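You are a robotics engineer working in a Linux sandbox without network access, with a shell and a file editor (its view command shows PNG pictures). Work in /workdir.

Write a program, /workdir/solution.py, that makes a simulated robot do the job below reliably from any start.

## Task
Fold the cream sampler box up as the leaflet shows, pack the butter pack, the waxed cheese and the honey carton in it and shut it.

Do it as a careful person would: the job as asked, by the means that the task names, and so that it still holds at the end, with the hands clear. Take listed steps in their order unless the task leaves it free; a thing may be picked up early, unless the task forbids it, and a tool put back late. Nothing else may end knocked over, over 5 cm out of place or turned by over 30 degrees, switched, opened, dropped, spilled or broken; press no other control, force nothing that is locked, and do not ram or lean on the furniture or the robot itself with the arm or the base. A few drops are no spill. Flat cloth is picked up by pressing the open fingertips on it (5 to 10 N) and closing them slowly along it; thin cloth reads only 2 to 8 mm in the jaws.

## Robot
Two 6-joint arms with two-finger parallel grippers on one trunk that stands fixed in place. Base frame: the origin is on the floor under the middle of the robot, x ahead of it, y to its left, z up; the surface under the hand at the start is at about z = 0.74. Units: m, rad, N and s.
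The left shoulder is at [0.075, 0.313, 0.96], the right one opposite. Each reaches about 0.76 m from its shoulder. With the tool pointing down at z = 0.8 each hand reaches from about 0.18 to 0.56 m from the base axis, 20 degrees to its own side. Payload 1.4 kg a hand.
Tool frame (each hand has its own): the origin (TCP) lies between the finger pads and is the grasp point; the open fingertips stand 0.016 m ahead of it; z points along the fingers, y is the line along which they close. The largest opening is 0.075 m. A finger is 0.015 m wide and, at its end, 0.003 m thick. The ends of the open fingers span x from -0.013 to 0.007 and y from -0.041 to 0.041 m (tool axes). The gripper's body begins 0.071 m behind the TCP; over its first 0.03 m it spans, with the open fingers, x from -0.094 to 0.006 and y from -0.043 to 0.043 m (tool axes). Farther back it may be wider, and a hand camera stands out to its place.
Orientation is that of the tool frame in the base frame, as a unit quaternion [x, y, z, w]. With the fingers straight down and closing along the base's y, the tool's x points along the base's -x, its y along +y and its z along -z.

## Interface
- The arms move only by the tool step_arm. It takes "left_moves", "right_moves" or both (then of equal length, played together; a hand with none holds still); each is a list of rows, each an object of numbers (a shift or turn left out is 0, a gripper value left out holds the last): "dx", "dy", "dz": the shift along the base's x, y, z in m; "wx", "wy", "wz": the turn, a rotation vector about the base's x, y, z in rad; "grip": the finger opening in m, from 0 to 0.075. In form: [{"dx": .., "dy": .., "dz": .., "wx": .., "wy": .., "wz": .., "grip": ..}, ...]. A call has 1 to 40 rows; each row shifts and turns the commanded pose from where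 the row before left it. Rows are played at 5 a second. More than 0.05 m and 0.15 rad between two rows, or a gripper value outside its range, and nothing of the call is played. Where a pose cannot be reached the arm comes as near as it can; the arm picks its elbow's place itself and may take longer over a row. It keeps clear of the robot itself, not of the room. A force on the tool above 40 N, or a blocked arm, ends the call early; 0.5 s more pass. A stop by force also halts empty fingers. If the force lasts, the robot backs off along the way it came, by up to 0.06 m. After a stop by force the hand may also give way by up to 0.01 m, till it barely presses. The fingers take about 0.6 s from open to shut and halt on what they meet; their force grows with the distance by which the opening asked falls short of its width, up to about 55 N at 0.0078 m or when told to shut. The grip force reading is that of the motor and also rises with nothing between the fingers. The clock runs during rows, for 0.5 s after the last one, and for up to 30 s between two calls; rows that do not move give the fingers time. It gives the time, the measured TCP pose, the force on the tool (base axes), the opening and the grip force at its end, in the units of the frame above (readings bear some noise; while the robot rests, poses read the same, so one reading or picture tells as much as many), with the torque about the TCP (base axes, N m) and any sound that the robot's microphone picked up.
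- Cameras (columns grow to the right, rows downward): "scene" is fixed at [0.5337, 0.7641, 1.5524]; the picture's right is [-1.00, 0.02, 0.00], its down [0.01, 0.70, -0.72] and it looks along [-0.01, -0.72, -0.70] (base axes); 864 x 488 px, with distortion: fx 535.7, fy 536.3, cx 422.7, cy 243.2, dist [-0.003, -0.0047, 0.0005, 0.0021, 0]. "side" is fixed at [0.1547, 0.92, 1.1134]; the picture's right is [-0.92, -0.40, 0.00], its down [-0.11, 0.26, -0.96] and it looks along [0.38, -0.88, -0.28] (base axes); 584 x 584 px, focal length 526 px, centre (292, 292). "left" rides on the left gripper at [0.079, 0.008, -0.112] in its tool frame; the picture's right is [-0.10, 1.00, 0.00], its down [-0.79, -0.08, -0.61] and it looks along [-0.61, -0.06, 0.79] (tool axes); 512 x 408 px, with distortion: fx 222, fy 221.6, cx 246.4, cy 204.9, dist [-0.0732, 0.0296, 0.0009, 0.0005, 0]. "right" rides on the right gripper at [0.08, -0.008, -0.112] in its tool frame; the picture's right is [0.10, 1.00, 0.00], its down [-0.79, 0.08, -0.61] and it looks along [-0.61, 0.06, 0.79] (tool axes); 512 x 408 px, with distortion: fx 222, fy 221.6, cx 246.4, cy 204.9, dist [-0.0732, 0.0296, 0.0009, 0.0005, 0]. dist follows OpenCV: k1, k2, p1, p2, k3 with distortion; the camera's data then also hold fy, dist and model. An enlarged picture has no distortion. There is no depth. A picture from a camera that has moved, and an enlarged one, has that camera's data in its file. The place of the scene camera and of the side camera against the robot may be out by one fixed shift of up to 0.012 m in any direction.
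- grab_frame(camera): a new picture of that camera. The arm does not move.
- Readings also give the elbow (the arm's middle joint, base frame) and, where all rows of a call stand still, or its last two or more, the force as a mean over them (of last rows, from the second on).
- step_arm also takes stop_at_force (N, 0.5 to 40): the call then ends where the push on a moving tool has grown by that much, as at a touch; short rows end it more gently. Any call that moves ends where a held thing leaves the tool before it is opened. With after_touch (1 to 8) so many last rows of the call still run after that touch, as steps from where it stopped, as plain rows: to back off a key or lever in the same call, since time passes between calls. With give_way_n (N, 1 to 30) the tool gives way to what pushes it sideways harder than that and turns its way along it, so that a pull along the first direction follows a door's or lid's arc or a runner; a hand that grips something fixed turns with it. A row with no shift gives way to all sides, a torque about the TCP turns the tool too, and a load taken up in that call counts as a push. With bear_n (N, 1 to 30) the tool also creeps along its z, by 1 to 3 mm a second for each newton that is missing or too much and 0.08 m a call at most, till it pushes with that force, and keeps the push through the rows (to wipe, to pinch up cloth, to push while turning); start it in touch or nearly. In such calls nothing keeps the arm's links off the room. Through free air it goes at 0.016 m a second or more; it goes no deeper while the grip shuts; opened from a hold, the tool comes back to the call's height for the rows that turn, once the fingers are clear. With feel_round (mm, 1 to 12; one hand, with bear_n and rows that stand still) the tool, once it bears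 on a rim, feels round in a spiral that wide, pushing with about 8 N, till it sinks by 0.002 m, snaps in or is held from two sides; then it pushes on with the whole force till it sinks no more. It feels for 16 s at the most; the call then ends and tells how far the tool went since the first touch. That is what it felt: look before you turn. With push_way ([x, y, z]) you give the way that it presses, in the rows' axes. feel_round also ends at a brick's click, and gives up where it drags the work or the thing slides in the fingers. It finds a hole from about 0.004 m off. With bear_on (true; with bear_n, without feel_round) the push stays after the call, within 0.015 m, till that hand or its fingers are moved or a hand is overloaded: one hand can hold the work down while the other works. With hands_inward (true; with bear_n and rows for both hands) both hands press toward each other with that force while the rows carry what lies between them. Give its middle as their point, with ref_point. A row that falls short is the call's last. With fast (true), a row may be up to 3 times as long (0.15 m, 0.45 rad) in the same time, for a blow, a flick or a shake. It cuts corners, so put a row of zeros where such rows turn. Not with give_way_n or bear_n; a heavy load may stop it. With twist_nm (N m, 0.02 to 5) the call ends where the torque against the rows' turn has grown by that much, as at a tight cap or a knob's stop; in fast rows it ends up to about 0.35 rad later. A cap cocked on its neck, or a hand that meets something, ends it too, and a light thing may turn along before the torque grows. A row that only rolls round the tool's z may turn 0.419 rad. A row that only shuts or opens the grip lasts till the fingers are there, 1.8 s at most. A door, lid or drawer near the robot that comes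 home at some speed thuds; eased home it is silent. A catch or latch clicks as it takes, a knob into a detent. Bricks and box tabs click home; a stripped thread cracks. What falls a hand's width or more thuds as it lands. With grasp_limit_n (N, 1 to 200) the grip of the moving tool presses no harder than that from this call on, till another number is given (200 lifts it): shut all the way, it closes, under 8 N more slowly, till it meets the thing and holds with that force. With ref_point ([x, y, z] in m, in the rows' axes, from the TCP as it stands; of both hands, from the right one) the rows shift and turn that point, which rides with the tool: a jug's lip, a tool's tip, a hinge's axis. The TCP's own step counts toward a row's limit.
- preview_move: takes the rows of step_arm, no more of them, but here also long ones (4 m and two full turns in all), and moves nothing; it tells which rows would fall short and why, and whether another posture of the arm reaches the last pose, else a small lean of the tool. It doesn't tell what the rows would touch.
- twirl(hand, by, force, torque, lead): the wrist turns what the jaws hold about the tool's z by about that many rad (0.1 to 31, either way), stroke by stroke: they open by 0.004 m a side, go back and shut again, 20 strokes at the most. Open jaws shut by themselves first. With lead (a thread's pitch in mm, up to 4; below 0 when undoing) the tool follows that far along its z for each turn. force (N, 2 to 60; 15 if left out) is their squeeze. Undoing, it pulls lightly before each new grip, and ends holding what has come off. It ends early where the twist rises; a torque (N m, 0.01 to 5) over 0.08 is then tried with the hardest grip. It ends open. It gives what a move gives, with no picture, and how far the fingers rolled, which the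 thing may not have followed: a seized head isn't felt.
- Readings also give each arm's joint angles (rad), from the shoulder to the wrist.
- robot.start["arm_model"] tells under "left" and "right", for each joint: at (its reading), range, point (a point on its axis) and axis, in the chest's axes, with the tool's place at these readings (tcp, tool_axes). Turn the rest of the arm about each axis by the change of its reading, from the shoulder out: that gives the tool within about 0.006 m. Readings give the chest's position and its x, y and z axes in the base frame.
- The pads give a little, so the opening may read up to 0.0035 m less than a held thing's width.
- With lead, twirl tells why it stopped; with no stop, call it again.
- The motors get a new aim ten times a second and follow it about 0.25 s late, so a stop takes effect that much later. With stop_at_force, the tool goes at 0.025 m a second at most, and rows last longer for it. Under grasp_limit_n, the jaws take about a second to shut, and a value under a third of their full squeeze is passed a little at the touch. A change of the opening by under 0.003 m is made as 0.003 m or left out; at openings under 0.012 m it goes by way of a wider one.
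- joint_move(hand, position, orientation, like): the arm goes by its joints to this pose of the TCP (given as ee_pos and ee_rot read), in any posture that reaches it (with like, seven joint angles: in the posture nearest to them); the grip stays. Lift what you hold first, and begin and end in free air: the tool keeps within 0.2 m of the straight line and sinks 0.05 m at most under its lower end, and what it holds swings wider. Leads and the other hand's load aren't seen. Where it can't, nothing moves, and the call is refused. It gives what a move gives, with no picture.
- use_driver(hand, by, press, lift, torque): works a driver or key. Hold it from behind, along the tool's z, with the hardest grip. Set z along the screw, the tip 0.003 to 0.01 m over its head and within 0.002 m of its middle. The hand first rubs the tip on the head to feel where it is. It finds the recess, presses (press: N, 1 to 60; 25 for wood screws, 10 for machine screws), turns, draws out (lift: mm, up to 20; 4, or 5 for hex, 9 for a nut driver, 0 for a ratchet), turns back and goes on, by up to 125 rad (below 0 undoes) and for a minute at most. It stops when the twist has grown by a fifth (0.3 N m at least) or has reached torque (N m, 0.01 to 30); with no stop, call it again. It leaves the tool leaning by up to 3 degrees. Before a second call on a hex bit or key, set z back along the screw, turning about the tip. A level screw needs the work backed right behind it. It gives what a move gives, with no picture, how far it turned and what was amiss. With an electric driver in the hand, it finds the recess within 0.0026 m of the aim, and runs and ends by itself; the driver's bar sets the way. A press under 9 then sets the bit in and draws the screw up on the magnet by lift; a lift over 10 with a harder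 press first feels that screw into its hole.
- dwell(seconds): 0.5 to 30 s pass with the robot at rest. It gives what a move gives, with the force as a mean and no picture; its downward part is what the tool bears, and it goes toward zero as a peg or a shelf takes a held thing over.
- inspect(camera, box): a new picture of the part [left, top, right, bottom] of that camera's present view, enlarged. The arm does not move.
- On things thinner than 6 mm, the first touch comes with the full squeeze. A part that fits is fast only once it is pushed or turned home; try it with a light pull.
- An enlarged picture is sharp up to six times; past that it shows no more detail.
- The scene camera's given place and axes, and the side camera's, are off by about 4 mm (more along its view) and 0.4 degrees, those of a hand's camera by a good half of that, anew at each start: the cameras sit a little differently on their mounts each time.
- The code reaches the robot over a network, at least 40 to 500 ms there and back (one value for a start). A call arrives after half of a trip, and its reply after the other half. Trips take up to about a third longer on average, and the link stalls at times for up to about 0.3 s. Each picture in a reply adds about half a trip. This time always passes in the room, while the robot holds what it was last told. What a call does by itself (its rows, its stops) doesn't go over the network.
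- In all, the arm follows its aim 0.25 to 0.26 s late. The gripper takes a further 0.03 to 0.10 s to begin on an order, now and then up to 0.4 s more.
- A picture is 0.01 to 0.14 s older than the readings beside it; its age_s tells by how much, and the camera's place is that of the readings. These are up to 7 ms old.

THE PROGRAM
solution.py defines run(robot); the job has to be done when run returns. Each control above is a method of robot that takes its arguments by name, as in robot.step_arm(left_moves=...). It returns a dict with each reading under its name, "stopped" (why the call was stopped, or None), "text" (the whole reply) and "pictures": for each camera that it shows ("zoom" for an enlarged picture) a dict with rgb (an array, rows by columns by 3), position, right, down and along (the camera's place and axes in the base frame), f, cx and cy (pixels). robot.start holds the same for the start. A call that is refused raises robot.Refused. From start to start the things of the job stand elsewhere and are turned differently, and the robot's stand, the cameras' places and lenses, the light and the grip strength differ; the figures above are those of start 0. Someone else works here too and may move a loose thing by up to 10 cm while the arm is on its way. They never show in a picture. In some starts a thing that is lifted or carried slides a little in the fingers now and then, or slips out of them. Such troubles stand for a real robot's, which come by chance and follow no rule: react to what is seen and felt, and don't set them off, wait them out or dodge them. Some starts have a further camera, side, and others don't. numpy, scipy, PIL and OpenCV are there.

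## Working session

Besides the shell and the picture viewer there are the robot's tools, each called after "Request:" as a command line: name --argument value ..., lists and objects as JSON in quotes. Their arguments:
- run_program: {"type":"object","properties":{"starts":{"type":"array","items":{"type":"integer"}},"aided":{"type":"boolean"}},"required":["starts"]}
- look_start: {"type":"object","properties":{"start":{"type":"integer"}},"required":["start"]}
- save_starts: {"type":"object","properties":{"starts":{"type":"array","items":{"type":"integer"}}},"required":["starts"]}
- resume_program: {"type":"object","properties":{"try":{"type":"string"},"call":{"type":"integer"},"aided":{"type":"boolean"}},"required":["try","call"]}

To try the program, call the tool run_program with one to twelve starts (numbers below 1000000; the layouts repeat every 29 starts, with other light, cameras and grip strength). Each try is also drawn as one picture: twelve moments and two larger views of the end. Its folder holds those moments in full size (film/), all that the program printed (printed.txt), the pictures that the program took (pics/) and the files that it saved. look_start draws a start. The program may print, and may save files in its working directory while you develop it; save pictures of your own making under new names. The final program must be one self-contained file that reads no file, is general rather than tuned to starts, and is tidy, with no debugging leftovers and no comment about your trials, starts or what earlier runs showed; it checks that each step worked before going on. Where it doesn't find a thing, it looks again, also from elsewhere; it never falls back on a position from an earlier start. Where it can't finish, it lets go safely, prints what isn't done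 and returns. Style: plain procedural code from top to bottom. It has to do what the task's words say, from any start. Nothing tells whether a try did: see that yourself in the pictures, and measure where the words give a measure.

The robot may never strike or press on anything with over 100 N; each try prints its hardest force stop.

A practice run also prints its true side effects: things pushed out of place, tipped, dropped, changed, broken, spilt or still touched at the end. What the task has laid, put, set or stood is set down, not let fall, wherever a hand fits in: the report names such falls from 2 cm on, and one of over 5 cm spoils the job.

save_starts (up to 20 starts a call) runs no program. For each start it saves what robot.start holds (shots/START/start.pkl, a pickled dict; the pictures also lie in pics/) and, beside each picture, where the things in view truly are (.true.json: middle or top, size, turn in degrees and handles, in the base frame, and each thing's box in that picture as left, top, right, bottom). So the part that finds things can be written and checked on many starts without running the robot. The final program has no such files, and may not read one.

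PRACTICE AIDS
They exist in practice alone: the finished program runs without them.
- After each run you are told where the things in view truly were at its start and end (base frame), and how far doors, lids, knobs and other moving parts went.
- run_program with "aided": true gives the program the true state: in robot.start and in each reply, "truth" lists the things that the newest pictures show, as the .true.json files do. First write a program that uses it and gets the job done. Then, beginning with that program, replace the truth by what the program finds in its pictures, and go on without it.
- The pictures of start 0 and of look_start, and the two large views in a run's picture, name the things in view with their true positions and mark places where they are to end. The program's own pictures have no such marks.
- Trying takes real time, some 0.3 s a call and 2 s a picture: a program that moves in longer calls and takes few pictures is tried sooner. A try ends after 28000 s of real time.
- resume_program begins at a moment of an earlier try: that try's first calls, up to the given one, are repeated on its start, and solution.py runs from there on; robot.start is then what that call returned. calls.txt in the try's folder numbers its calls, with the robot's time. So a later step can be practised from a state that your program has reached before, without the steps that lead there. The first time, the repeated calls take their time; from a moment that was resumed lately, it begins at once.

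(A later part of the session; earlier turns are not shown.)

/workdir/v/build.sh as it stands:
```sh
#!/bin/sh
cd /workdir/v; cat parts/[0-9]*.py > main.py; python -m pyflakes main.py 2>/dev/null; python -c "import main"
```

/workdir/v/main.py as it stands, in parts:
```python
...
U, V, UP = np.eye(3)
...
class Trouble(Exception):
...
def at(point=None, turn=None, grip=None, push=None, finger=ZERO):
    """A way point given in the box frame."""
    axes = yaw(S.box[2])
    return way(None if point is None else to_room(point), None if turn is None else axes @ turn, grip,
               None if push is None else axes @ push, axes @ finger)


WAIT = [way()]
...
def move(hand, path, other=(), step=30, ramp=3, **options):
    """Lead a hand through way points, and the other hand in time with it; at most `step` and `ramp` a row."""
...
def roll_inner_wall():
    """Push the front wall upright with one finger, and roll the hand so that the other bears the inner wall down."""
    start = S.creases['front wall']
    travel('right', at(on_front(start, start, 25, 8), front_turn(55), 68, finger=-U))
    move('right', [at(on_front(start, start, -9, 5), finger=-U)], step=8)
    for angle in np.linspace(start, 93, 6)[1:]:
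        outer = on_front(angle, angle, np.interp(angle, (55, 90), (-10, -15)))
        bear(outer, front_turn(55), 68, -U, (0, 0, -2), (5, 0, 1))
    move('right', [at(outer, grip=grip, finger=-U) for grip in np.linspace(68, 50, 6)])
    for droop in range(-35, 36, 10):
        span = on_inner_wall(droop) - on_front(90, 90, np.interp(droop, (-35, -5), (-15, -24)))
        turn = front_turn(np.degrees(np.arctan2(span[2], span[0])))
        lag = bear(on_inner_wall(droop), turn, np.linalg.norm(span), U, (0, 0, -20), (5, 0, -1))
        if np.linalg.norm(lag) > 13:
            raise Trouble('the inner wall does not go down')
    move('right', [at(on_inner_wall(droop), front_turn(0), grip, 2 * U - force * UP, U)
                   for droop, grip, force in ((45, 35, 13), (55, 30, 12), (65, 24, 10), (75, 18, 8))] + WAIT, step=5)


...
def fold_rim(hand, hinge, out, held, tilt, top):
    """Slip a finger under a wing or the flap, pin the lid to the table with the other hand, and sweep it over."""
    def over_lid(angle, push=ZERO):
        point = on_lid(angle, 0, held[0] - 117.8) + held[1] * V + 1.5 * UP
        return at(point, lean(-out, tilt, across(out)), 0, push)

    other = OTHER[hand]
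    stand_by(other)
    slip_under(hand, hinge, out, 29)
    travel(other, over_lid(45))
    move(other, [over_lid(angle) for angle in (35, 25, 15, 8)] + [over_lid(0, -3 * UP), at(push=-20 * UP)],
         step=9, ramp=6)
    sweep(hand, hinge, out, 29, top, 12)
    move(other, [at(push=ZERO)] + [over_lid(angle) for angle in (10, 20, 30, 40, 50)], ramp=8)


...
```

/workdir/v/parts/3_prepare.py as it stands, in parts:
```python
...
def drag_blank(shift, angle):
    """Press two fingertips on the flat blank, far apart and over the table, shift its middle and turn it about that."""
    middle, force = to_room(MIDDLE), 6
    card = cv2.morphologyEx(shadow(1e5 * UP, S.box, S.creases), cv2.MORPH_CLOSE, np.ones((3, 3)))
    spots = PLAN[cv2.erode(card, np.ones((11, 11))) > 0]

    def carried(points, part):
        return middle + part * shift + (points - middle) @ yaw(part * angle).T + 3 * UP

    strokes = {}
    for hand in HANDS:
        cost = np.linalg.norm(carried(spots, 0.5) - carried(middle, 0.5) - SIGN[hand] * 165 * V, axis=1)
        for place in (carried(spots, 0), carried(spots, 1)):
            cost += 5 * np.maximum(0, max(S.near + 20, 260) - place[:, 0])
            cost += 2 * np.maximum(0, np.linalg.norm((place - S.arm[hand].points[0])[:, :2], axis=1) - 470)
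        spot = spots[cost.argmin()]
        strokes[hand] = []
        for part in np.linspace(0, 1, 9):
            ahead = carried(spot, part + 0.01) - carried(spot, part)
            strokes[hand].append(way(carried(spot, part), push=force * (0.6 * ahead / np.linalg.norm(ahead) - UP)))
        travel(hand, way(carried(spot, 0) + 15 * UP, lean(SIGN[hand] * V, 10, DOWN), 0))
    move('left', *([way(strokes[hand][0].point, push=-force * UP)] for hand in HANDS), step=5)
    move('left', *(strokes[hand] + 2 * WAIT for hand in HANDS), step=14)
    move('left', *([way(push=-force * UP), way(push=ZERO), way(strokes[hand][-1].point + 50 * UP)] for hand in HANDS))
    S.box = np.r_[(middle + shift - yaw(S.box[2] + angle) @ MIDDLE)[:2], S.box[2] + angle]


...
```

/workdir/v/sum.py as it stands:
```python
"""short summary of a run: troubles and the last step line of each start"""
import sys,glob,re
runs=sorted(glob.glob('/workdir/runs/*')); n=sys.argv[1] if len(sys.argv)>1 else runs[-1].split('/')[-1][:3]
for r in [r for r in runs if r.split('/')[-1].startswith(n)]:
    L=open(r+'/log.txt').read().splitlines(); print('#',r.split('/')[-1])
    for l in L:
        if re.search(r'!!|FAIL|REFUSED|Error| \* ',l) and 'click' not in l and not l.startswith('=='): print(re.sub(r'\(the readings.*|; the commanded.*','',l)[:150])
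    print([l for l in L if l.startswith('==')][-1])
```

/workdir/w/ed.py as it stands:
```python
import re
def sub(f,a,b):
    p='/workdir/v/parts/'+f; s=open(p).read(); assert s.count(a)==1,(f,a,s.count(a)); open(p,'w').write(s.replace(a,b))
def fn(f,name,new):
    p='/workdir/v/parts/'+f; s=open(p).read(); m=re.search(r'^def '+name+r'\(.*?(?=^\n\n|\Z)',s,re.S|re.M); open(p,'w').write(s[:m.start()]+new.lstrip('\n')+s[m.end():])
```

Request:
run_program --starts '[8,13,17,18,19,30]' --aided true

```text
start 8: the program ran to its end; ended at 1165 s after 597 calls; force stops 1, the hardest at 40 N; side effects: none; picture: runs/102_start8/film.png
truly, at the start (base frame, m): cream sampler box middle [0.524, -0.144, 0.741], turned 155.0 degrees; butter pack middle [0.513, 0.126, 0.756], turned -111.0 degrees; cream sampler box inside top [0.524, -0.146, 0.743], turned 155.0 degrees; waxed cheese middle [0.416, 0.193, 0.756], turned 99.0 degrees; honey carton middle [0.545, -0.493, 0.756], turned -52.0 degrees; cream sampler box right lid wing middle [0.342, -0.26, 0.741], turned to 0.0 degrees (shut 90.0, open 0.0); cream sampler box right back ear middle [0.37, -0.173, 0.741], turned to 0.0 degrees (shut 90.0, open 0.0); cream sampler box lid middle [0.448, -0.306, 0.741], turned to -0.0 degrees (shut 90.0, open 0.0); cream sampler box lid flap middle [0.414, -0.381, 0.741], turned to 0.0 degrees (shut 90.0, open 0.0); cream sampler box back wall middle [0.485, -0.228, 0.741], turned to -0.0 degrees (shut 90.0, open 0.0); cream sampler box right front ear middle [0.448, -0.006, 0.741], turned to -0.0 degrees (shut 90.0, open 0.0); cream sampler box right side middle [0.409, -0.09, 0.741], turned to 0.0 degrees (shut 90.0, open 0.0); cream sampler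 box left lid wing middle [0.552, -0.358, 0.741], turned to 0.0 degrees (shut 90.0, open 0.0); cream sampler box left back ear middle [0.601, -0.281, 0.741], turned to 0.0 degrees (shut 90.0, open 0.0); cream sampler box front wall middle [0.563, -0.06, 0.741], turned to -0.0 degrees (shut 90.0, open 0.0); cream sampler box left side middle [0.64, -0.198, 0.741], turned to 0.0 degrees (shut 90.0, open 0.0)
truly, at the end (base frame, m): cream sampler box middle [0.346, -0.047, 0.741], turned -2.0 degrees; butter pack middle [0.342, -0.041, 0.759], turned -92.0 degrees; cream sampler box inside top [0.346, -0.045, 0.743], turned -2.0 degrees; waxed cheese middle [0.286, -0.04, 0.759], turned 100.0 degrees; honey carton middle [0.4, -0.048, 0.759], turned -92.0 degrees; cream sampler box lid middle [0.346, -0.04, 0.794], turned to 90.9 degrees (shut 90.0, open 0.0); cream sampler box back wall middle [0.348, 0.021, 0.767], turned to 87.4 degrees (shut 90.0, open 0.0); cream sampler box left back ear middle [0.275, 0.019, 0.767], turned to 89.4 degrees (shut 90.0, open 0.0); cream sampler box right back ear middle [0.421, 0.014, 0.767], turned to 89.4 degrees (shut 90.0, open 0.0); cream sampler box left lid wing middle [0.251, -0.04, 0.775], turned to 96.2 degrees (shut 90.0, open 0.0); cream sampler box left side middle [0.244, -0.044, 0.767], turned to 89.2 degrees (shut 90.0, open 0.0); cream sampler box wall top middle [0.344, -0.11, 0.793], turned to 87.8 degrees (shut 90.0, open 0.0); cream sampler box right lid wing middle [0.441, -0.046, 0.775], turned to 96.3 degrees (shut 90.0, open 0.0); cream sampler box lid flap middle [0.344, -0.102, 0.775], turned to 88.5 degrees (shut 90.0, open 0.0); cream sampler box right side middle [0.448, -0.05, 0.767], turned to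 89.1 degrees (shut 90.0, open 0.0); cream sampler box inner wall middle [0.344, -0.106, 0.768], turned to 91.5 degrees (shut 90.0, open 0.0)
truly, parts that move: cream sampler box right lid wing turns from 90 (shut) to 0 (open) degrees: 0 at the start, 0 to 172 on the way, 96.3 at the end; cream sampler box right back ear turns from 90 (shut) to 0 (open) degrees: 0 at the start, -17.2 to 172.1 on the way, 89.4 at the end; cream sampler box lid turns from 90 (shut) to 0 (open) degrees: -0 at the start, -0.2 to 90.9 on the way, 90.9 at the end; cream sampler box lid flap turns from 90 (shut) to 0 (open) degrees: 0 at the start, 0 to 96.6 on the way, 88.5 at the end; cream sampler box back wall turns from 90 (shut) to 0 (open) degrees: -0 at the start, -9.4 to 90.6 on the way, 87.4 at the end; cream sampler box right front ear turns from 90 (shut) to 0 (open) degrees: -0 at the start, -17.2 to 149.3 on the way, 89.6 at the end; cream sampler box right side turns from 90 (shut) to 0 (open) degrees: 0 at the start, 0 to 142.3 on the way, 89.1 at the end; cream sampler box left lid wing turns from 90 (shut) to 0 (open) degrees: 0 at the start, 0 to 171.4 on the way, 96.2 at the end

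start 13: the program ran to its end; ended at 1076 s after 581 calls; force stops 1, the hardest at 40 N; side effects: none; picture: runs/102_start13/film.png
truly, at the start (base frame, m): cream sampler box middle [0.301, -0.158, 0.741], turned -94.0 degrees; butter pack middle [0.534, 0.074, 0.756], turned -47.0 degrees; cream sampler box inside top [0.303, -0.158, 0.743], turned -94.0 degrees; waxed cheese middle [0.312, 0.082, 0.756], turned -156.0 degrees; honey carton middle [0.526, -0.356, 0.756], turned 168.0 degrees; cream sampler box left side middle [0.309, -0.031, 0.741], turned to 0.0 degrees (shut 90.0, open 0.0); cream sampler box left front ear middle [0.217, -0.025, 0.741], turned to -0.0 degrees (shut 90.0, open 0.0); cream sampler box right side middle [0.293, -0.285, 0.741], turned to 0.0 degrees (shut 90.0, open 0.0); cream sampler box right back ear middle [0.385, -0.291, 0.741], turned to 0.0 degrees (shut 90.0, open 0.0); cream sampler box back wall middle [0.393, -0.164, 0.741], turned to -0.0 degrees (shut 90.0, open 0.0); cream sampler box right front ear middle [0.201, -0.279, 0.741], turned to -0.0 degrees (shut 90.0, open 0.0); cream sampler box left back ear middle [0.401, -0.037, 0.741], turned to 0.0 degrees (shut 90.0, open 0.0); cream sampler box front wall middle [0.209, -0.152, 0.741], turned to -0.0 degrees (shut 90.0, open 0.0); cream sampler box wall top middle [0.18, -0.15, 0.741], turned to -0.0 degrees (shut 90.0, open 0.0); cream sampler box right lid wing middle [0.476, -0.285, 0.741], turned to 0.0 degrees (shut 90.0, open 0.0); cream sampler box lid middle [0.48, -0.17, 0.741], turned to -0.0 degrees (shut 90.0, open 0.0)
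truly, at the end (base frame, m): cream sampler box middle [0.364, -0.057, 0.741], turned -2.0 degrees; butter pack middle [0.364, -0.05, 0.759], turned 87.0 degrees; cream sampler box inside top [0.364, -0.055, 0.743], turned -2.0 degrees; waxed cheese middle [0.311, -0.05, 0.759], turned -149.0 degrees; honey carton middle [0.423, -0.052, 0.759], turned -3.0 degrees; cream sampler box lid middle [0.364, -0.049, 0.793], turned to 92.1 degrees (shut 90.0, open 0.0); cream sampler box back wall middle [0.367, 0.011, 0.767], turned to 87.5 degrees (shut 90.0, open 0.0); cream sampler box left back ear middle [0.293, 0.01, 0.767], turned to 89.5 degrees (shut 90.0, open 0.0); cream sampler box left lid wing middle [0.268, -0.048, 0.774], turned to 92.1 degrees (shut 90.0, open 0.0); cream sampler box right back ear middle [0.44, 0.004, 0.767], turned to 89.4 degrees (shut 90.0, open 0.0); cream sampler box left side middle [0.262, -0.052, 0.767], turned to 89.2 degrees (shut 90.0, open 0.0); cream sampler box wall top middle [0.361, -0.12, 0.793], turned to 85.8 degrees (shut 90.0, open 0.0); cream sampler box right lid wing middle [0.459, -0.057, 0.774], turned to 95.7 degrees (shut 90.0, open 0.0); cream sampler box lid flap middle [0.362, -0.112, 0.772], turned to 87.6 degrees (shut 90.0, open 0.0); cream sampler box inner wall middle [0.361, -0.116, 0.768], turned to 93.4 degrees (shut 90.0, open 0.0); cream sampler box right side middle [0.465, -0.061, 0.767], turned to 89.7 degrees (shut 90.0, open 0.0)
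truly, parts that move: cream sampler box left side turns from 90 (shut) to 0 (open) degrees: 0 at the start, -0.1 to 143.8 on the way, 89.2 at the end; cream sampler box left front ear turns from 90 (shut) to 0 (open) degrees: -0 at the start, -21.4 to 148.5 on the way, 89.6 at the end; cream sampler box right side turns from 90 (shut) to 0 (open) degrees: 0 at the start, -0.1 to 145.3 on the way, 89.7 at the end; cream sampler box right back ear turns from 90 (shut) to 0 (open) degrees: 0 at the start, -25.5 to 172 on the way, 89.4 at the end; cream sampler box back wall turns from 90 (shut) to 0 (open) degrees: -0 at the start, -6.2 to 90.6 on the way, 87.5 at the end; cream sampler box right front ear turns from 90 (shut) to 0 (open) degrees: -0 at the start, -25.5 to 149.6 on the way, 89.6 at the end; cream sampler box left back ear turns from 90 (shut) to 0 (open) degrees: 0 at the start, -21.4 to 172 on the way, 89.5 at the end; cream sampler box front wall turns from 90 (shut) to 0 (open) degrees: -0 at the start, -0.1 to 91.9 on the way, 89.4 at the end

start 17: the program ran to its end; ended at 1176 s after 591 calls; force stops 0; side effects: none; picture: runs/102_start17/film.png
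truly, at the start (base frame, m): cream sampler box middle [0.347, -0.151, 0.741], turned -113.0 degrees; butter pack middle [0.512, 0.108, 0.756], turned 63.0 degrees; cream sampler box inside top [0.348, -0.151, 0.743], turned -113.0 degrees; waxed cheese middle [0.278, 0.135, 0.756], turned -35.0 degrees; honey carton middle [0.241, -0.373, 0.756], turned -53.0 degrees; cream sampler box left front ear middle [0.312, 0.003, 0.741], turned to -0.0 degrees (shut 90.0, open 0.0); cream sampler box left side middle [0.397, -0.034, 0.741], turned to 0.0 degrees (shut 90.0, open 0.0); cream sampler box right side middle [0.296, -0.267, 0.741], turned to 0.0 degrees (shut 90.0, open 0.0); cream sampler box right back ear middle [0.38, -0.304, 0.741], turned to 0.0 degrees (shut 90.0, open 0.0); cream sampler box right front ear middle [0.211, -0.23, 0.741], turned to -0.0 degrees (shut 90.0, open 0.0); cream sampler box wall top middle [0.236, -0.102, 0.741], turned to -0.0 degrees (shut 90.0, open 0.0); cream sampler box front wall middle [0.262, -0.114, 0.741], turned to -0.0 degrees (shut 90.0, open 0.0); cream sampler box back wall middle [0.431, -0.187, 0.741], turned to -0.0 degrees (shut 90.0, open 0.0); cream sampler box inner wall middle [0.21, -0.091, 0.741], turned to -0.0 degrees (shut 90.0, open 0.0); cream sampler box left back ear middle [0.481, -0.071, 0.741], turned to 0.0 degrees (shut 90.0, open 0.0); cream sampler box right lid wing middle [0.468, -0.33, 0.741], turned to 0.0 degrees (shut 90.0, open 0.0)
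truly, at the end (base frame, m): cream sampler box middle [0.362, -0.053, 0.741], turned -2.0 degrees; butter pack middle [0.36, -0.049, 0.759], turned 88.0 degrees; cream sampler box inside top [0.362, -0.052, 0.743], turned -2.0 degrees; waxed cheese middle [0.305, -0.047, 0.759], turned -36.0 degrees; honey carton middle [0.419, -0.053, 0.759], turned 88.0 degrees; cream sampler box lid middle [0.362, -0.047, 0.79], turned to 94.4 degrees (shut 90.0, open 0.0); cream sampler box back wall middle [0.364, 0.014, 0.767], turned to 87.8 degrees (shut 90.0, open 0.0); cream sampler box left back ear middle [0.291, 0.012, 0.767], turned to 91.1 degrees (shut 90.0, open 0.0); cream sampler box right back ear middle [0.437, 0.006, 0.767], turned to 91.1 degrees (shut 90.0, open 0.0); cream sampler box left lid wing middle [0.267, -0.045, 0.771], turned to 95.0 degrees (shut 90.0, open 0.0); cream sampler box left side middle [0.26, -0.049, 0.767], turned to 89.8 degrees (shut 90.0, open 0.0); cream sampler box wall top middle [0.359, -0.117, 0.793], turned to 85.6 degrees (shut 90.0, open 0.0); cream sampler box right lid wing middle [0.457, -0.053, 0.771], turned to 94.3 degrees (shut 90.0, open 0.0); cream sampler box lid flap middle [0.359, -0.109, 0.767], turned to 85.4 degrees (shut 90.0, open 0.0); cream sampler box right side middle [0.463, -0.058, 0.767], turned to 90.0 degrees (shut 90.0, open 0.0); cream sampler box inner wall middle [0.359, -0.113, 0.768], turned to 93.6 degrees (shut 90.0, open 0.0)
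truly, parts that move: cream sampler box left front ear turns from 90 (shut) to 0 (open) degrees: -0 at the start, -20.4 to 149 on the way, 89.6 at the end; cream sampler box left side turns from 90 (shut) to 0 (open) degrees: 0 at the start, 0 to 143.4 on the way, 89.8 at the end; cream sampler box right side turns from 90 (shut) to 0 (open) degrees: 0 at the start, 0 to 146.8 on the way, 90 at the end; cream sampler box right back ear turns from 90 (shut) to 0 (open) degrees: 0 at the start, -27.9 to 172 on the way, 91.1 at the end; cream sampler box right front ear turns from 90 (shut) to 0 (open) degrees: -0 at the start, -27.9 to 149.7 on the way, 89.6 at the end; cream sampler box wall top turns from 90 (shut) to 0 (open) degrees: -0 at the start, -0 to 99.9 on the way, 85.6 at the end; cream sampler box front wall turns from 90 (shut) to 0 (open) degrees: -0 at the start, -0.1 to 91.9 on the way, 89.4 at the end; cream sampler box back wall turns from 90 (shut) to 0 (open) degrees: -0 at the start, -1.6 to 90.6 on the way, 87.8 at the end

start 18: the program ran to its end; ended at 1236 s after 550 calls; force stops 0; side effects: none; picture: runs/102_start18/film.png
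truly, at the start (base frame, m): cream sampler box middle [0.388, -0.047, 0.741], turned -73.0 degrees; butter pack middle [0.49, 0.24, 0.756], turned -168.0 degrees; cream sampler box inside top [0.39, -0.047, 0.743], turned -73.0 degrees; waxed cheese middle [0.485, 0.146, 0.756], turned -152.0 degrees; honey carton middle [0.434, -0.394, 0.756], turned 178.0 degrees; cream sampler box right front ear middle [0.335, -0.195, 0.741], turned to -0.0 degrees (shut 90.0, open 0.0); cream sampler box wall top middle [0.272, -0.082, 0.741], turned to -0.0 degrees (shut 90.0, open 0.0); cream sampler box front wall middle [0.299, -0.073, 0.741], turned to -0.0 degrees (shut 90.0, open 0.0); cream sampler box inner wall middle [0.245, -0.09, 0.741], turned to -0.0 degrees (shut 90.0, open 0.0); cream sampler box right side middle [0.424, -0.169, 0.741], turned to 0.0 degrees (shut 90.0, open 0.0); cream sampler box left front ear middle [0.263, 0.048, 0.741], turned to -0.0 degrees (shut 90.0, open 0.0); cream sampler box right back ear middle [0.512, -0.143, 0.741], turned to 0.0 degrees (shut 90.0, open 0.0); cream sampler box back wall middle [0.476, -0.021, 0.741], turned to -0.0 degrees (shut 90.0, open 0.0); cream sampler box left side middle [0.352, 0.075, 0.741], turned to 0.0 degrees (shut 90.0, open 0.0); cream sampler box left back ear middle [0.44, 0.101, 0.741], turned to 0.0 degrees (shut 90.0, open 0.0); cream sampler box right lid wing middle [0.596, -0.106, 0.741], turned to 0.0 degrees (shut 90.0, open 0.0)
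truly, at the end (base frame, m): cream sampler box middle [0.363, -0.038, 0.741], turned -1.0 degrees; butter pack middle [0.36, -0.033, 0.759], turned -91.0 degrees; cream sampler box inside top [0.363, -0.037, 0.743], turned -1.0 degrees; waxed cheese middle [0.308, -0.034, 0.759], turned -159.0 degrees; honey carton middle [0.417, -0.038, 0.759], turned -2.0 degrees; cream sampler box lid middle [0.363, -0.031, 0.792], turned to 93.0 degrees (shut 90.0, open 0.0); cream sampler box back wall middle [0.364, 0.029, 0.767], turned to 87.6 degrees (shut 90.0, open 0.0); cream sampler box left back ear middle [0.291, 0.026, 0.767], turned to 89.6 degrees (shut 90.0, open 0.0); cream sampler box right back ear middle [0.438, 0.024, 0.767], turned to 89.4 degrees (shut 90.0, open 0.0); cream sampler box left lid wing middle [0.268, -0.032, 0.773], turned to 94.1 degrees (shut 90.0, open 0.0); cream sampler box left side middle [0.261, -0.037, 0.767], turned to 89.4 degrees (shut 90.0, open 0.0); cream sampler box wall top middle [0.362, -0.102, 0.793], turned to 86.7 degrees (shut 90.0, open 0.0); cream sampler box right lid wing middle [0.458, -0.036, 0.773], turned to 96.2 degrees (shut 90.0, open 0.0); cream sampler box lid flap middle [0.362, -0.094, 0.77], turned to 86.8 degrees (shut 90.0, open 0.0); cream sampler box inner wall middle [0.362, -0.098, 0.768], turned to 92.5 degrees (shut 90.0, open 0.0); cream sampler box right side middle [0.465, -0.04, 0.767], turned to 89.5 degrees (shut 90.0, open 0.0)
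truly, parts that move: cream sampler box right front ear turns from 90 (shut) to 0 (open) degrees: -0 at the start, -25 to 150.3 on the way, 89.6 at the end; cream sampler box wall top turns from 90 (shut) to 0 (open) degrees: -0 at the start, -0 to 102.1 on the way, 86.7 at the end; cream sampler box front wall turns from 90 (shut) to 0 (open) degrees: -0 at the start, -0 to 91.6 on the way, 89.4 at the end; cream sampler box inner wall turns from 90 (shut) to 0 (open) degrees: -0 at the start, -1.5 to 109.5 on the way, 92.5 at the end; cream sampler box right side turns from 90 (shut) to 0 (open) degrees: 0 at the start, 0 to 145.1 on the way, 89.5 at the end; cream sampler box left front ear turns from 90 (shut) to 0 (open) degrees: -0 at the start, -25.2 to 149.1 on the way, 89.6 at the end; cream sampler box right back ear turns from 90 (shut) to 0 (open) degrees: 0 at the start, -25 to 172.1 on the way, 89.4 at the end; cream sampler box back wall turns from 90 (shut) to 0 (open) degrees: -0 at the start, -6.1 to 90.7 on the way, 87.6 at the end

start 19: the program ran to its end; ended at 1330 s after 630 calls; force stops 0; side effects: none; picture: runs/102_start19/film.png
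truly, at the start (base frame, m): cream sampler box middle [0.348, 0.102, 0.741], turned -71.0 degrees; butter pack middle [0.504, 0.36, 0.756], turned -72.0 degrees; cream sampler box inside top [0.35, 0.102, 0.743], turned -71.0 degrees; waxed cheese middle [0.251, 0.292, 0.756], turned 43.0 degrees; honey carton middle [0.286, -0.141, 0.756], turned 26.0 degrees; cream sampler box right front ear middle [0.302, -0.048, 0.741], turned to -0.0 degrees (shut 90.0, open 0.0); cream sampler box left side middle [0.307, 0.222, 0.741], turned to 0.0 degrees (shut 90.0, open 0.0); cream sampler box wall top middle [0.233, 0.062, 0.741], turned to -0.0 degrees (shut 90.0, open 0.0); cream sampler box front wall middle [0.261, 0.072, 0.741], turned to -0.0 degrees (shut 90.0, open 0.0); cream sampler box left front ear middle [0.219, 0.192, 0.741], turned to -0.0 degrees (shut 90.0, open 0.0); cream sampler box inner wall middle [0.207, 0.053, 0.741], turned to -0.0 degrees (shut 90.0, open 0.0); cream sampler box right side middle [0.389, -0.019, 0.741], turned to 0.0 degrees (shut 90.0, open 0.0); cream sampler box left back ear middle [0.394, 0.251, 0.741], turned to 0.0 degrees (shut 90.0, open 0.0); cream sampler box right back ear middle [0.476, 0.011, 0.741], turned to 0.0 degrees (shut 90.0, open 0.0); cream sampler box left lid wing middle [0.483, 0.27, 0.741], turned to 0.0 degrees (shut 90.0, open 0.0); cream sampler box back wall middle [0.435, 0.131, 0.741], turned to -0.0 degrees (shut 90.0, open 0.0)
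truly, at the end (base frame, m): cream sampler box middle [0.372, -0.047, 0.741], turned -1.0 degrees; butter pack middle [0.371, -0.042, 0.759], turned 88.0 degrees; cream sampler box inside top [0.372, -0.045, 0.743], turned -1.0 degrees; waxed cheese middle [0.314, -0.041, 0.759], turned 45.0 degrees; honey carton middle [0.429, -0.046, 0.759], turned 178.0 degrees; cream sampler box lid middle [0.372, -0.04, 0.792], turned to 92.7 degrees (shut 90.0, open 0.0); cream sampler box back wall middle [0.373, 0.021, 0.767], turned to 87.5 degrees (shut 90.0, open 0.0); cream sampler box left back ear middle [0.3, 0.018, 0.767], turned to 89.5 degrees (shut 90.0, open 0.0); cream sampler box right back ear middle [0.446, 0.015, 0.767], turned to 89.5 degrees (shut 90.0, open 0.0); cream sampler box left lid wing middle [0.276, -0.04, 0.773], turned to 94.3 degrees (shut 90.0, open 0.0); cream sampler box left side middle [0.27, -0.044, 0.767], turned to 89.3 degrees (shut 90.0, open 0.0); cream sampler box wall top middle [0.37, -0.111, 0.793], turned to 86.4 degrees (shut 90.0, open 0.0); cream sampler box right lid wing middle [0.469, -0.045, 0.773], turned to 88.0 degrees (shut 90.0, open 0.0); cream sampler box lid flap middle [0.37, -0.102, 0.771], turned to 87.0 degrees (shut 90.0, open 0.0); cream sampler box right side middle [0.473, -0.05, 0.767], turned to 89.9 degrees (shut 90.0, open 0.0); cream sampler box inner wall middle [0.37, -0.107, 0.768], turned to 92.8 degrees (shut 90.0, open 0.0)
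truly, parts that move: cream sampler box right front ear turns from 90 (shut) to 0 (open) degrees: -0 at the start, -12 to 149.2 on the way, 89.6 at the end; cream sampler box left side turns from 90 (shut) to 0 (open) degrees: 0 at the start, 0 to 143.5 on the way, 89.3 at the end; cream sampler box wall top turns from 90 (shut) to 0 (open) degrees: -0 at the start, -0 to 104 on the way, 86.4 at the end; cream sampler box front wall turns from 90 (shut) to 0 (open) degrees: -0 at the start, -0.3 to 91.6 on the way, 89.4 at the end; cream sampler box left front ear turns from 90 (shut) to 0 (open) degrees: -0 at the start, -20.5 to 148.5 on the way, 89.6 at the end; cream sampler box inner wall turns from 90 (shut) to 0 (open) degrees: -0 at the start, -0.8 to 108.4 on the way, 92.8 at the end; cream sampler box right side turns from 90 (shut) to 0 (open) degrees: 0 at the start, -0.1 to 140.4 on the way, 89.9 at the end; cream sampler box left back ear turns from 90 (shut) to 0 (open) degrees: 0 at the start, -20.5 to 172.1 on the way, 89.5 at the end

start 30: the program ran to its end; ended at 1264 s after 644 calls; force stops 0; side effects: none; picture: runs/102_start30/film.png
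truly, at the start (base frame, m): cream sampler box middle [0.407, 0.057, 0.741], turned 109.0 degrees; butter pack middle [0.435, 0.307, 0.756], turned -62.0 degrees; cream sampler box inside top [0.406, 0.056, 0.743], turned 109.0 degrees; waxed cheese middle [0.262, 0.276, 0.756], turned 175.0 degrees; honey carton middle [0.245, -0.26, 0.756], turned -163.0 degrees; cream sampler box right side middle [0.365, 0.177, 0.741], turned to 0.0 degrees (shut 90.0, open 0.0); cream sampler box right back ear middle [0.279, 0.146, 0.741], turned to 0.0 degrees (shut 90.0, open 0.0); cream sampler box lid middle [0.238, -0.003, 0.741], turned to -0.0 degrees (shut 90.0, open 0.0); cream sampler box left lid wing middle [0.273, -0.113, 0.741], turned to 0.0 degrees (shut 90.0, open 0.0); cream sampler box back wall middle [0.32, 0.026, 0.741], turned to -0.0 degrees (shut 90.0, open 0.0); cream sampler box right front ear middle [0.452, 0.207, 0.741], turned to -0.0 degrees (shut 90.0, open 0.0); cream sampler box left back ear middle [0.363, -0.094, 0.741], turned to 0.0 degrees (shut 90.0, open 0.0); cream sampler box right lid wing middle [0.197, 0.106, 0.741], turned to 0.0 degrees (shut 90.0, open 0.0); cream sampler box lid flap middle [0.16, -0.03, 0.741], turned to 0.0 degrees (shut 90.0, open 0.0); cream sampler box left side middle [0.449, -0.063, 0.741], turned to 0.0 degrees (shut 90.0, open 0.0); cream sampler box front wall middle [0.494, 0.087, 0.741], turned to -0.0 degrees (shut 90.0, open 0.0)
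truly, at the end (base frame, m): cream sampler box middle [0.364, -0.039, 0.741], turned -1.0 degrees; butter pack middle [0.36, -0.035, 0.759], turned 88.0 degrees; cream sampler box inside top [0.364, -0.038, 0.743], turned -1.0 degrees; waxed cheese middle [0.305, -0.033, 0.759], turned 172.0 degrees; honey carton middle [0.421, -0.037, 0.759], turned -2.0 degrees; cream sampler box lid middle [0.364, -0.032, 0.792], turned to 93.1 degrees (shut 90.0, open 0.0); cream sampler box back wall middle [0.365, 0.028, 0.767], turned to 87.6 degrees (shut 90.0, open 0.0); cream sampler box left back ear middle [0.292, 0.026, 0.767], turned to 89.6 degrees (shut 90.0, open 0.0); cream sampler box left lid wing middle [0.268, -0.033, 0.773], turned to 93.9 degrees (shut 90.0, open 0.0); cream sampler box right back ear middle [0.438, 0.023, 0.767], turned to 89.5 degrees (shut 90.0, open 0.0); cream sampler box left side middle [0.262, -0.037, 0.767], turned to 89.4 degrees (shut 90.0, open 0.0); cream sampler box wall top middle [0.362, -0.103, 0.793], turned to 87.0 degrees (shut 90.0, open 0.0); cream sampler box right lid wing middle [0.459, -0.037, 0.773], turned to 94.4 degrees (shut 90.0, open 0.0); cream sampler box lid flap middle [0.363, -0.095, 0.77], turned to 86.6 degrees (shut 90.0, open 0.0); cream sampler box inner wall middle [0.363, -0.099, 0.768], turned to 92.2 degrees (shut 90.0, open 0.0); cream sampler box right side middle [0.465, -0.042, 0.767], turned to 90.3 degrees (shut 90.0, open 0.0)
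truly, parts that move: cream sampler box right side turns from 90 (shut) to 0 (open) degrees: 0 at the start, 0 to 144.8 on the way, 90.3 at the end; cream sampler box right back ear turns from 90 (shut) to 0 (open) degrees: 0 at the start, -23.9 to 172.1 on the way, 89.5 at the end; cream sampler box lid turns from 90 (shut) to 0 (open) degrees: -0 at the start, -0.5 to 93.1 on the way, 93.1 at the end; cream sampler box left lid wing turns from 90 (shut) to 0 (open) degrees: 0 at the start, -0.1 to 167.5 on the way, 93.9 at the end; cream sampler box back wall turns from 90 (shut) to 0 (open) degrees: -0 at the start, -8.1 to 90.6 on the way, 87.6 at the end; cream sampler box right front ear turns from 90 (shut) to 0 (open) degrees: -0 at the start, -24 to 150 on the way, 89.6 at the end; cream sampler box left back ear turns from 90 (shut) to 0 (open) degrees: 0 at the start, -23.1 to 172.1 on the way, 89.6 at the end; cream sampler box right lid wing turns from 90 (shut) to 0 (open) degrees: 0 at the start, 0 to 167.6 on the way, 94.4 at the end
```

```bash
cd /workdir && cp v/main.py v/snap/main_102.py; python v/sum.py
```

```text
# 102_start13
  367 * fold_rim:1350 stopped stopped in row 16 (right hand): the force on the tool passed its limit at 40 N 
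  367 !! fold_flap: stopped in row 16 (right hand): the force on the tool passed its limit at 40 N 
== 21 shutting the box ok n=581 t=1076 cpu=1 [364. -57.  88.] Ls=89 Lfe=90 Rs=90 Rbe=89 bw=88 Rfe=90 Lbe=90 fw=89 wt=86 Rw=96 lid=92 iw=93 fl=88 Lw=92  but[ 7.   0.2 19. ] wax[ 5.1 53.2 19. ] hon[  7.1 -58.8  19. ]
# 102_start17
  21 blank FAIL right 0.1889763779527559 48
  24 blank FAIL right 0.174496644295302 26
  27 blank FAIL right 0.6186046511627907 133
  27 blank FAIL right 0.6410256410256411 125
  34 blank FAIL left 0.3514644351464435 84
  363 * bear:1103 stopped stopped in row 2 (right hand): the held thing left the tool
== 21 shutting the box ok n=591 t=1175 cpu=1 [362. -53.  88.] Lfe=90 Ls=90 Rs=90 Rbe=91 Rfe=90 wt=86 fw=89 bw=88 iw=94 Lbe=91 Rw=94 lid=94 fl=85 Lw=95  but[ 3.9  2.1 19. ] wax[ 4.  57.2 19. ] hon[  2. -57.  19.]
# 102_start18
== 21 shutting the box ok n=550 t=1236 cpu=1 [363. -38.  89.] Rfe=90 wt=87 fw=89 iw=92 Rs=90 Lfe=90 Rbe=89 bw=88 Ls=89 Lbe=90 Rw=96 Lw=94 lid=93 fl=87  but[ 4.9  3.1 19. ] wax[ 3.  55.1 19. ] hon[  0.9 -54.   19. ]
# 102_start19
  49 !! clear_table: the butter pack is not in the fingers
  370 !! fold_front: the inner wall does not go down
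== 21 shutting the box ok n=630 t=1329 cpu=1 [372. -47.  89.] Rfe=90 Ls=89 wt=86 fw=89 Lfe=90 iw=93 Rs=90 Lbe=90 Rbe=90 Lw=94 bw=88 lid=93 fl=87 Rw=88  but[ 5.   1.1 19. ] wax[ 5.  58.1 19. ] hon[  2. -57.  19.]
# 102_start30
  581 box r FAIL 0.67/209 [329.9  -9.1 360.6] err [1.4 1.1 0.6] 
== 21 shutting the box ok n=644 t=1264 cpu=1 [364. -39.  89.] Rs=90 Rbe=90 lid=93 Lw=94 bw=88 Rfe=90 Lbe=90 Rw=94 fl=87 Ls=89 fw=89 wt=87 iw=92 Lfe=90  but[ 3.9  4.1 19. ] wax[ 5.  59.1 19. ] hon[  3. -57.  19.]
# 102_start8
  77 * drag_blank:973 stopped stopped in row 14 (left hand): the force on the tool passed its limit at 40 N 
  77 !! square_blank: stopped in row 14 (left hand): the force on the tool passed its limit at 40 N 
== 21 shutting the box ok n=597 t=1165 cpu=1 [346. -47.  88.] Rw=96 Rbe=89 lid=91 fl=88 bw=87 Rfe=90 Rs=89 Lw=96 Lbe=89 fw=89 Ls=89 wt=88 iw=92 Lfe=90  but[ 5.9  4.2 19. ] wax[ 4.9 60.2 19. ] hon[  0.9 -54.   19. ]
```

```bash
cd /workdir && python v/sh.py 102_start8 t 72 80 | cut -c1-230; python v/sh.py 102_start13 t 362 384 | cut -c1-200; grep -h "fold_rim:1350" runs/10[02]*/trace.txt runs/099*/trace.txt | awk '{$1=$1};1' | cut -c1-130 | head -30
```

```text
# 102_start8
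72 watch_box:935 L[65.2 -145.9 251.6] e[0.4 -0.1 -1.6] F[0.1 -0.7 0.4] w0.0 box [0. 0.] 0
74 drag_blank:971 L[-92.6 -130.2 19.4] e[0.2 -1.3 -1.4] F[0.2 -7.5 0.9] w0.0 box [-2.6 -2.4] 0
75 drag_blank:971 R[202. 68.2 15.2] e[-0.2 0.8 2.8] F[0.8 -2.3 0.3] w0.0 box [-2.6 -2.4] 0
76 drag_blank:972 L[-95.6 -135.4 0.6] e[3.1 3.9 2.4] F[-1.2 -6.4 6.2] w0.0 R[201.5 68.6 2.4] e[0.3 0.4 0.6] F[0.1 1.6 6.4] w0.0 box [-2.6 -2.4] 0
78 let_go:322 R[123.3 -43. 6.4] e[-0.1 -0.8 -0.2] F[0.6 -2.1 0.7] w0.0 box [-74. -98.8] -2
79 let_go:327 R[133.4 -41. 110.6] e[-0.2 2.1 9.4] F[0.2 -1.7 -1.] w0.0 box [-74. -98.8] -2
80 let_go:322 L[-174.3 -250.6 -2.1] e[1.6 1.2 0.4] F[0.2 0.5 0.9] w0.0 box [-74. -98.8] -2
# 102_start13
362 watch_box:935 L[101.4 21. 250.3] e[0.8 0.9 -0.3] F[0.8 1.7 -1.4] w0.0 box [-1.6 1.6] 0
364 slip_under:1077 L[305.3 -1.4 21.4] e[-1.3 1.4 0.1] F[-1.2 1.8 1.9] w0.0 box [-1.6 1.6] 0
365 slip_under:1078 L[267.9 1.6 4.6] e[1.1 -1.6 0.9] F[0.9 -1.1 -0.5] w0.0 box [-1.6 1.6] 0
366 fold_rim:1349 R[140.6 -0.7 80.5] e[-0.9 0.7 -4.3] F[0.9 -2.5 0.4] w0.0 box [-1.6 1.6] 0
368 let_go:322 R[169.1 -0.2 7.] e[1.1 0.3 1.4] F[0.8 -1. 1.5] w0.0 box [-1.6 1.6] 0 tilt15 bw=16 fl=6
369 let_go:327 R[137.2 5.1 107.3] e[7.1 -5.3 12.7] F[-0.5 0.6 -0.7] w0.0 box [-4.6 2.5] 0
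370 let_go:322 L[273.2 0.8 -0.7] e[0.1 0. -0.2] F[-1.3 -0.6 0.5] w0.0 box [-4.6 2.5] 0
371 let_go:327 L[311. 2.1 119.5] e[3.4 -1.7 0.5] F[-1. 3.7 -0.3] w0.0 box [-4.6 2.5] 0
374 watch_box:935 L[101.8 21.2 250.4] e[0.4 0.7 -0.4] F[-0.7 -1.8 0.] w0.0 box [-4.6 2.5] 0
375 watch_box:935 L[102.1 21.1 250.2] e[0.1 0.9 -0.2] F[1. 1. -0.6] w0.0 box [-4.6 2.5] 0
377 slip_under:1077 L[304.6 -2.1 22.9] e[-0.6 2.1 -1.4] F[1. -3. -1.2] w0.0 box [0.2 0.8] 0
378 slip_under:1078 L[266.4 1.3 5.1] e[2.6 -1.3 0.4] F[2.4 -2.9 -1.6] w0.0 box [0.2 0.8] 0
379 fold_rim:1349 R[140. -2. 79.8] e[-0.3 2. -3.6] F[0.6 -1.7 0.9] w0.0 box [0.2 0.8] 0
380 fold_rim:1350 R[166.3 -3.2 6.7] e[3.7 3.2 -3.7] F[-3.6 3.2 23.3] w0.0 box [2.2 0.9] 0 tilt16 fl=24
381 sweep:1089 L[267. 0.9 11.1] e[-2.4 -0.9 5.8] F[3.7 -3.4 -7.] w0.0 box [2.2 0.9] 0 tilt16 fl=36
382 sweep:1089 L[260.4 1.5 18.5] e[1.3 -1.5 2.3] F[2.1 -1.8 -3.] w0.0 box [2.2 0.9] 0 tilt16 fl=50
383 sweep:1089 L[254.1 1.4 23.5] e[-0.4 -1.4 3.5] F[4.1 -2.3 -5.7] w0.0 box [2.2 0.9] 0 tilt16 fl=62
384 sweep:1089 L[246.8 1.5 26.4] e[-1.4 -1.5 3.6] F[6.2 -3. -4.] w0.0 box [2.2 0.9] 0 tilt16 fl=77
380 fold_rim:1350 R[166.3 -3.2 6.7] e[ 3.7 3.2 -3.7] F[-3.6 3.2 23.3] w0.0 box [2.2 0.9] 0 tilt16 fl=24
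411 fold_rim:1350 R[171.1 -35.2 4.6] e[ 0.9 0.2 -1.6] F[-4.7 -1.1 21.7] w0.0 box [ 0.4 -3.2] 1 tilt16 Lw=26
434 fold_rim:1350 L[173.5 35.8 0.7] e[-1.5 -0.8 2.3] F[ 4.7 -2.1 18.6] w0.0 box [0.9 4.9] -1 tilt16 Rw=24
408 fold_rim:1350 R[166.3 -4.3 6.3] e[ 3.7 4.3 -3.3] F[-3.2 1.9 21.4] w0.0 box [ 1.5 -3. ] 0 tilt17 fl=23
439 fold_rim:1350 R[169.6 -34.7 6.5] e[ 2.4 -0.3 -3.5] F[-0.8 1.1 22.1] w0.0 box [ 4.6 -4.3] 1 tilt16 bw=16 Lw=25
462 fold_rim:1350 L[173.5 33.1 1.4] e[-1.5 1.9 1.6] F[-5.3 2.2 19.2] w0.0 box [0.8 5.4] 0 tilt16 Rw=24
367 fold_rim:1350 R[168.8 -2.2 3.6] e[ 1.2 2.2 -0.6] F[-2. 1.4 19.9] w0.0 box [ 3. -0.1] 0 tilt17 bw=17 fl=21
397 fold_rim:1350 R[174.8 -33.8 2. ] e[-2.8 -1.2 1. ] F[-0.7 -0.4 18.2] w0.0 box [ 2.2 -4. ] 1 tilt16 Lw=26
419 fold_rim:1350 L[170.8 34.4 3.3] e[ 1.2 0.6 -0.3] F[-2.7 1. 18.8] w0.0 box [0.3 4.6] 0 tilt16 Rw=25
448 fold_rim:1350 R[168.6 0.7 3.3] e[ 1.4 -0.7 -0.3] F[ 1.1 -1.2 20. ] w0.0 box [ 3.6 -1.4] 0 tilt17 bw=17 fl=22
479 fold_rim:1350 R[172.3 -35.6 -0.3] e[-0.3 0.6 3.3] F[ 4.3 3.5 17.7] w0.0 box [ 1.4 -2.8] 1 tilt16 Lw=24
502 fold_rim:1350 L[171.6 35.1 2.5] e[ 0.4 -0.1 0.5] F[ 4.5 -2. 19.4] w0.0 box [1.1 5. ] -1 tilt16 Rw=21
457 fold_rim:1350 R[167.9 -0.6 4.1] e[ 2.1 0.6 -1.1] F[ 1.8 0. 20.5] w0.0 box [2.1 0.3] -1 tilt17 bw=17 fl=22
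488 fold_rim:1350 R[173.9 -35.3 1.8] e[-1.9 0.3 1.2] F[-0.4 1.1 19.9] w0.0 box [ 2.7 -3.9] 1 tilt16 Lw=23
510 fold_rim:1350 L[171.5 34.2 4.5] e[ 0.5 0.8 -1.5] F[ 0.7 -0. 20.7] w0.0 box [1.5 4.7] -1 tilt16 Rw=22
417 fold_rim:1350 R[166.1 -3.4 4.8] e[ 3.9 3.4 -1.8] F[-1.8 1.7 21.7] w0.0 box [2.1 0.3] 0 tilt16 fl=19
447 fold_rim:1350 R[168.5 -36.3 5.1] e[ 3.5 1.3 -2.1] F[-2.8 -1. 19.2] w0.0 box [ 1.5 -3.1] 1 tilt15 bw=15 Lw=25
470 fold_rim:1350 L[173.9 34. 4.7] e[-1.9 1. -1.7] F[ 2.2 -2. 20.9] w0.0 box [0.7 3.8] -1 tilt15 Rw=24
```

```bash
cd /workdir && python v/sh.py 102_start19 t 335 372 | cut -c1-150; grep -B3 -A6 "does not go down" runs/102_start19/log.txt | cut -c1-170
```

```text
# 102_start19
336 crease_wall_top:1215 R[-122.5 0.6 92.4] e[1. -0.6 2.] F[-0.4 -0.1 -0.9] w18.2 box [1. -1.6] 0 Rfe=80 wt=61 fw=15 iw=2
337 roll_inner_wall:1226 R[-146.1 -2.1 10.9] e[1.6 2.1 -1.] F[2.4 4.1 1.4] w68.2 box [1. -1.6] 0
338 roll_inner_wall:1227 R[-112.1 0.4 7.] e[1.5 -0.4 -1.3] F[0.1 -0.1 -0.5] w68.2 box [1. -1.6] 0
339 bear:1103 R[-108.1 -0. 19.1] e[3.8 0. 2.7] F[-0.8 -0.7 -1.7] w68.2 box [1. -1.6] 0 fw=27
340 bear:1103 R[-106.6 0.4 21.5] e[2.2 -0.4 0.3] F[-2.3 1.2 0.2] w68.2 box [1. -1.6] 0 fw=30
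341 bear:1103 R[-106.6 0.5 21.7] e[2.2 -0.5 0.1] F[-1. -0.2 -1.] w68.3 box [1. -1.6] 0
342 bear:1103 R[-100.6 0.4 29.2] e[3.4 -0.4 2.4] F[-1.7 -1.4 -1.6] w68.3 box [1. -1.6] 0 fw=41
343 bear:1103 R[-99.8 -0. 30.] e[2.6 0. 1.6] F[-1.8 -1.6 -2.1] w68.3 box [1. -1.6] 0
344 bear:1103 R[-99.3 0.1 30.9] e[2.1 -0.1 0.7] F[-2.7 -2.2 -3.] w68.3 box [1. -1.6] 0 fw=43
345 bear:1103 R[-90.7 0.4 36.9] e[3.5 -0.4 1.3] F[-3.7 -0.7 -2.] w68.3 box [1. -1.6] 0 fw=56
346 bear:1103 R[-90.5 0.4 37.1] e[3.3 -0.4 1.1] F[-2.4 0.1 -0.7] w68.5 box [1. -1.6] 0
347 bear:1103 R[-89. 0.5 37.8] e[1.8 -0.5 0.5] F[-0.7 -0.2 -1.8] w68.5 box [1. -1.6] 0 Rfe=82 fw=58
348 bear:1103 R[-78.4 0.8 41.6] e[2.8 -0.8 -1.2] F[-4.1 -0.9 -0.2] w68.3 box [1. -1.6] 0 Rfe=85 fw=72 Lfe=85
349 bear:1103 R[-78.2 0.7 41.6] e[2.6 -0.7 -1.3] F[-4. -0.7 0.4] w68.3 box [1. -1.6] 0
350 bear:1103 R[-78.2 0.6 41.6] e[2.6 -0.6 -1.3] F[-3.3 -1.6 0.3] w68.3 box [1. -1.6] 0
351 bear:1103 R[-67.4 0.5 42.7] e[2.9 -0.5 -3.3] F[-4.4 0.2 2.3] w68.3 box [1. -1.6] 0 Rfe=94 wt=57 fw=86 Lfe=94
352 bear:1103 R[-66.6 0.5 40.1] e[2.1 -0.5 -0.7] F[-2.9 -0.3 0.9] w68.3 box [1. -1.6] 0
353 bear:1103 R[-66.6 0.5 40.2] e[2.1 -0.5 -0.7] F[-2.8 -0.4 1.3] w68.3 box [1. -1.6] 0
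354 roll_inner_wall:1231 R[-65. 1.2 38.8] e[0.5 -1.2 0.7] F[-1.4 0.6 1.7] w49.8 box [1. -1.6] 0 Rfe=98 wt=54 fw=89 Lfe=98
355 bear:1103 R[-30.3 2. 73.1] e[1.2 -2. 2.7] F[-1. 0.6 -0.6] w52.9 box [1. -1.6] 0 Rfe=93 wt=63 fw=85 Lfe=94
356 bear:1103 R[-25.5 2.3 70.1] e[-0.5 -2.3 0.] F[-2.3 -1.5 1.1] w53.1 box [1. -1.6] 0 Rfe=97 Ls=82 fw=88 Lfe=98
357 bear:1103 R[-22.4 2.4 67.2] e[-1.3 -2.4 -3.1] F[-2.6 0.7 1.3] w53.1 box [1. -1.6] 0 Rfe=101 wt=65 fw=90 Lfe=101 Rs=83
358 bear:1103 R[-20. 2.3 63.6] e[-2.7 -2.3 -5.9] F[-1.8 0.8 2.4] w52.9 box [1. -1.6] 0 Rfe=103 Lfe=103 iw=6
359 bear:1103 R[-20.8 1.8 59.8] e[-1.8 -1.8 -2.1] F[-1. -0.3 4.8] w53.1 box [1. -1.6] 0 Rfe=101 Ls=85 wt=72 Lfe=101 Rs=85
360 bear:1103 R[-21.2 2.1 56.4] e[-1.5 -2.1 -5.1] F[-4.1 1.5 5.4] w48.9 box [1. -1.6] 0 iw=11
361 bear:1103 R[-21.1 1.7 56.] e[-1.5 -1.7 -4.8] F[-3.3 0.5 6.8] w49.0 box [1. -1.6] 0 Lfe=103
362 bear:1103 R[-20.9 1.4 55.] e[-1.8 -1.4 -3.7] F[-1. 0.3 8.3] w49.1 box [1. -1.6] 0 iw=14
363 bear:1103 R[-21.4 1.5 51.8] e[-2.3 -1.5 -6.8] F[-3.2 0.8 8.6] w45.2 box [1. -1.6] 0 wt=68 iw=22
364 bear:1103 R[-21.3 1.2 50.8] e[-2.5 -1.2 -5.9] F[-3.2 -0. 12.9] w45.2 box [1. -1.6] 0 Rfe=99 iw=24
365 bear:1103 R[-20.8 1.1 49.9] e[-2.9 -1.1 -5.] F[-1.9 -0.4 13.7] w45.4 box [2. -1.6] 0 wt=66 iw=28
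366 bear:1103 R[-22.8 1.1 45.2] e[-3.2 -1.1 -6.3] F[-2.3 0.7 13.3] w41.3 box [2. -1.6] 1 wt=57 Lfe=101 iw=47 Lbe=94
367 bear:1103 R[-24.2 0.9 41.3] e[-1.7 -0.9 -2.4] F[-1.8 -0.2 12.8] w41.4 box [2. -1.6] 1 wt=52 Lfe=99 iw=61
368 bear:1103 R[-27.5 2. 15.9] e[-1.7 -2. 17.4] F[0.2 0.7 4.3] w37.7 box [2. -1.6] 1 Rfe=89 wt=60 fw=88 Lfe=89 iw=84
369 bear:1103 R[-28.4 2.2 16.4] e[-0.7 -2.2 16.9] F[-0.2 1. -0.5] w37.9/3N box [2. -1.6] 1
370 bear:1103 R[-28.9 2.8 17.2] e[-0.3 -2.8 16.1] F[-0.2 0.4 -6.4] w38.4/5N box [2. -1.6] 1 iw=82
371 let_go:322 R[-28.7 -2.4 34.9] e[-0.5 2.4 -1.6] F[0.3 0.8 0.4] w68.3 box [2. -1.6] 1 Rfe=83 fw=52 Lfe=84 iw=46
372 let_go:327 R[-70.3 3.4 116.7] e[2.6 -3.4 3.3] F[1.1 -3.4 -0.9] w68.3 box [2. -1.6] 1
  301 box l ok 0.96/331 [360.2 -45.   88.7] err [-1.2 -1.7 -0.1] wt=5/1
  312 box l ok 0.97/321 [359.2 -42.4  88.2] err [-2.2 -1.  -0.6] wt=12/7
  323 box l ok 0.97/339 [361.8 -30.3  87.7] err [-1.6 -0.9 -0.1] wt=19/12
  370 !! fold_front: the inner wall does not go down
  379 box r ok 0.93/309 [359.3 -29.2  88.6] err [-4.1  0.1 -0.2] fw=51/52 iw=1/46 Lfe=77/84
  415 * seat_tabs:1250 heard click, click
  421 box r ok 0.93/234 [360.5 -30.6  88.5] err [-2.9 -1.2 -0.4] fw=87/90 wt=70/80 iw=90/99 Lfe=77/90 Rfe=81/90
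== 11 the front wall ok n=424 t=908 cpu=3 [375. -28.  89.] Rfe=90 Ls=89 wt=89 fw=89 Lfe=90 iw=90 Rs=89 Lbe=92 Rbe=95 
  427 box r ok 0.91/304 [364.2 -29.5  88.6] err [ 0.8 -0.2 -0.3] bw=1/-0
  441 box l ok 0.95/318 [364.7 -33.1  88.3] err [-0.7  0.3 -0.6] bw=19/18
```

```bash
cd /workdir && cat > w/e.py <<'E'
import sys; sys.path.insert(0,'w')
from ed import *
sub('4_fold.py','''        if np.linalg.norm(lag) > 13:
''','''        snapped_through = lag[2] > 8
        if snapped_through:
            break
        if np.linalg.norm(lag) > 13:
''')
sub('3_prepare.py','cv2.erode(card, np.ones((11, 11)))','cv2.erode(card, np.ones((17, 17)))')
sub('5_lid.py','''    move(other, [over_lid(angle) for angle in (35, 25, 15, 8)] + [over_lid(0, -3 * UP), at(push=-20 * UP)],
         step=9, ramp=6)
''','''    move(other, [over_lid(angle) for angle in (35, 25, 15, 8, 4)] + [over_lid(0, -3 * UP)] + WAIT + [at(push=-20 * UP)],
         step=9, ramp=4)
''')
E
python w/e.py && sh v/build.sh && cp v/main.py solution.py && cp v/main.py v/snap/main_103.py
```

```text
(no output)
```

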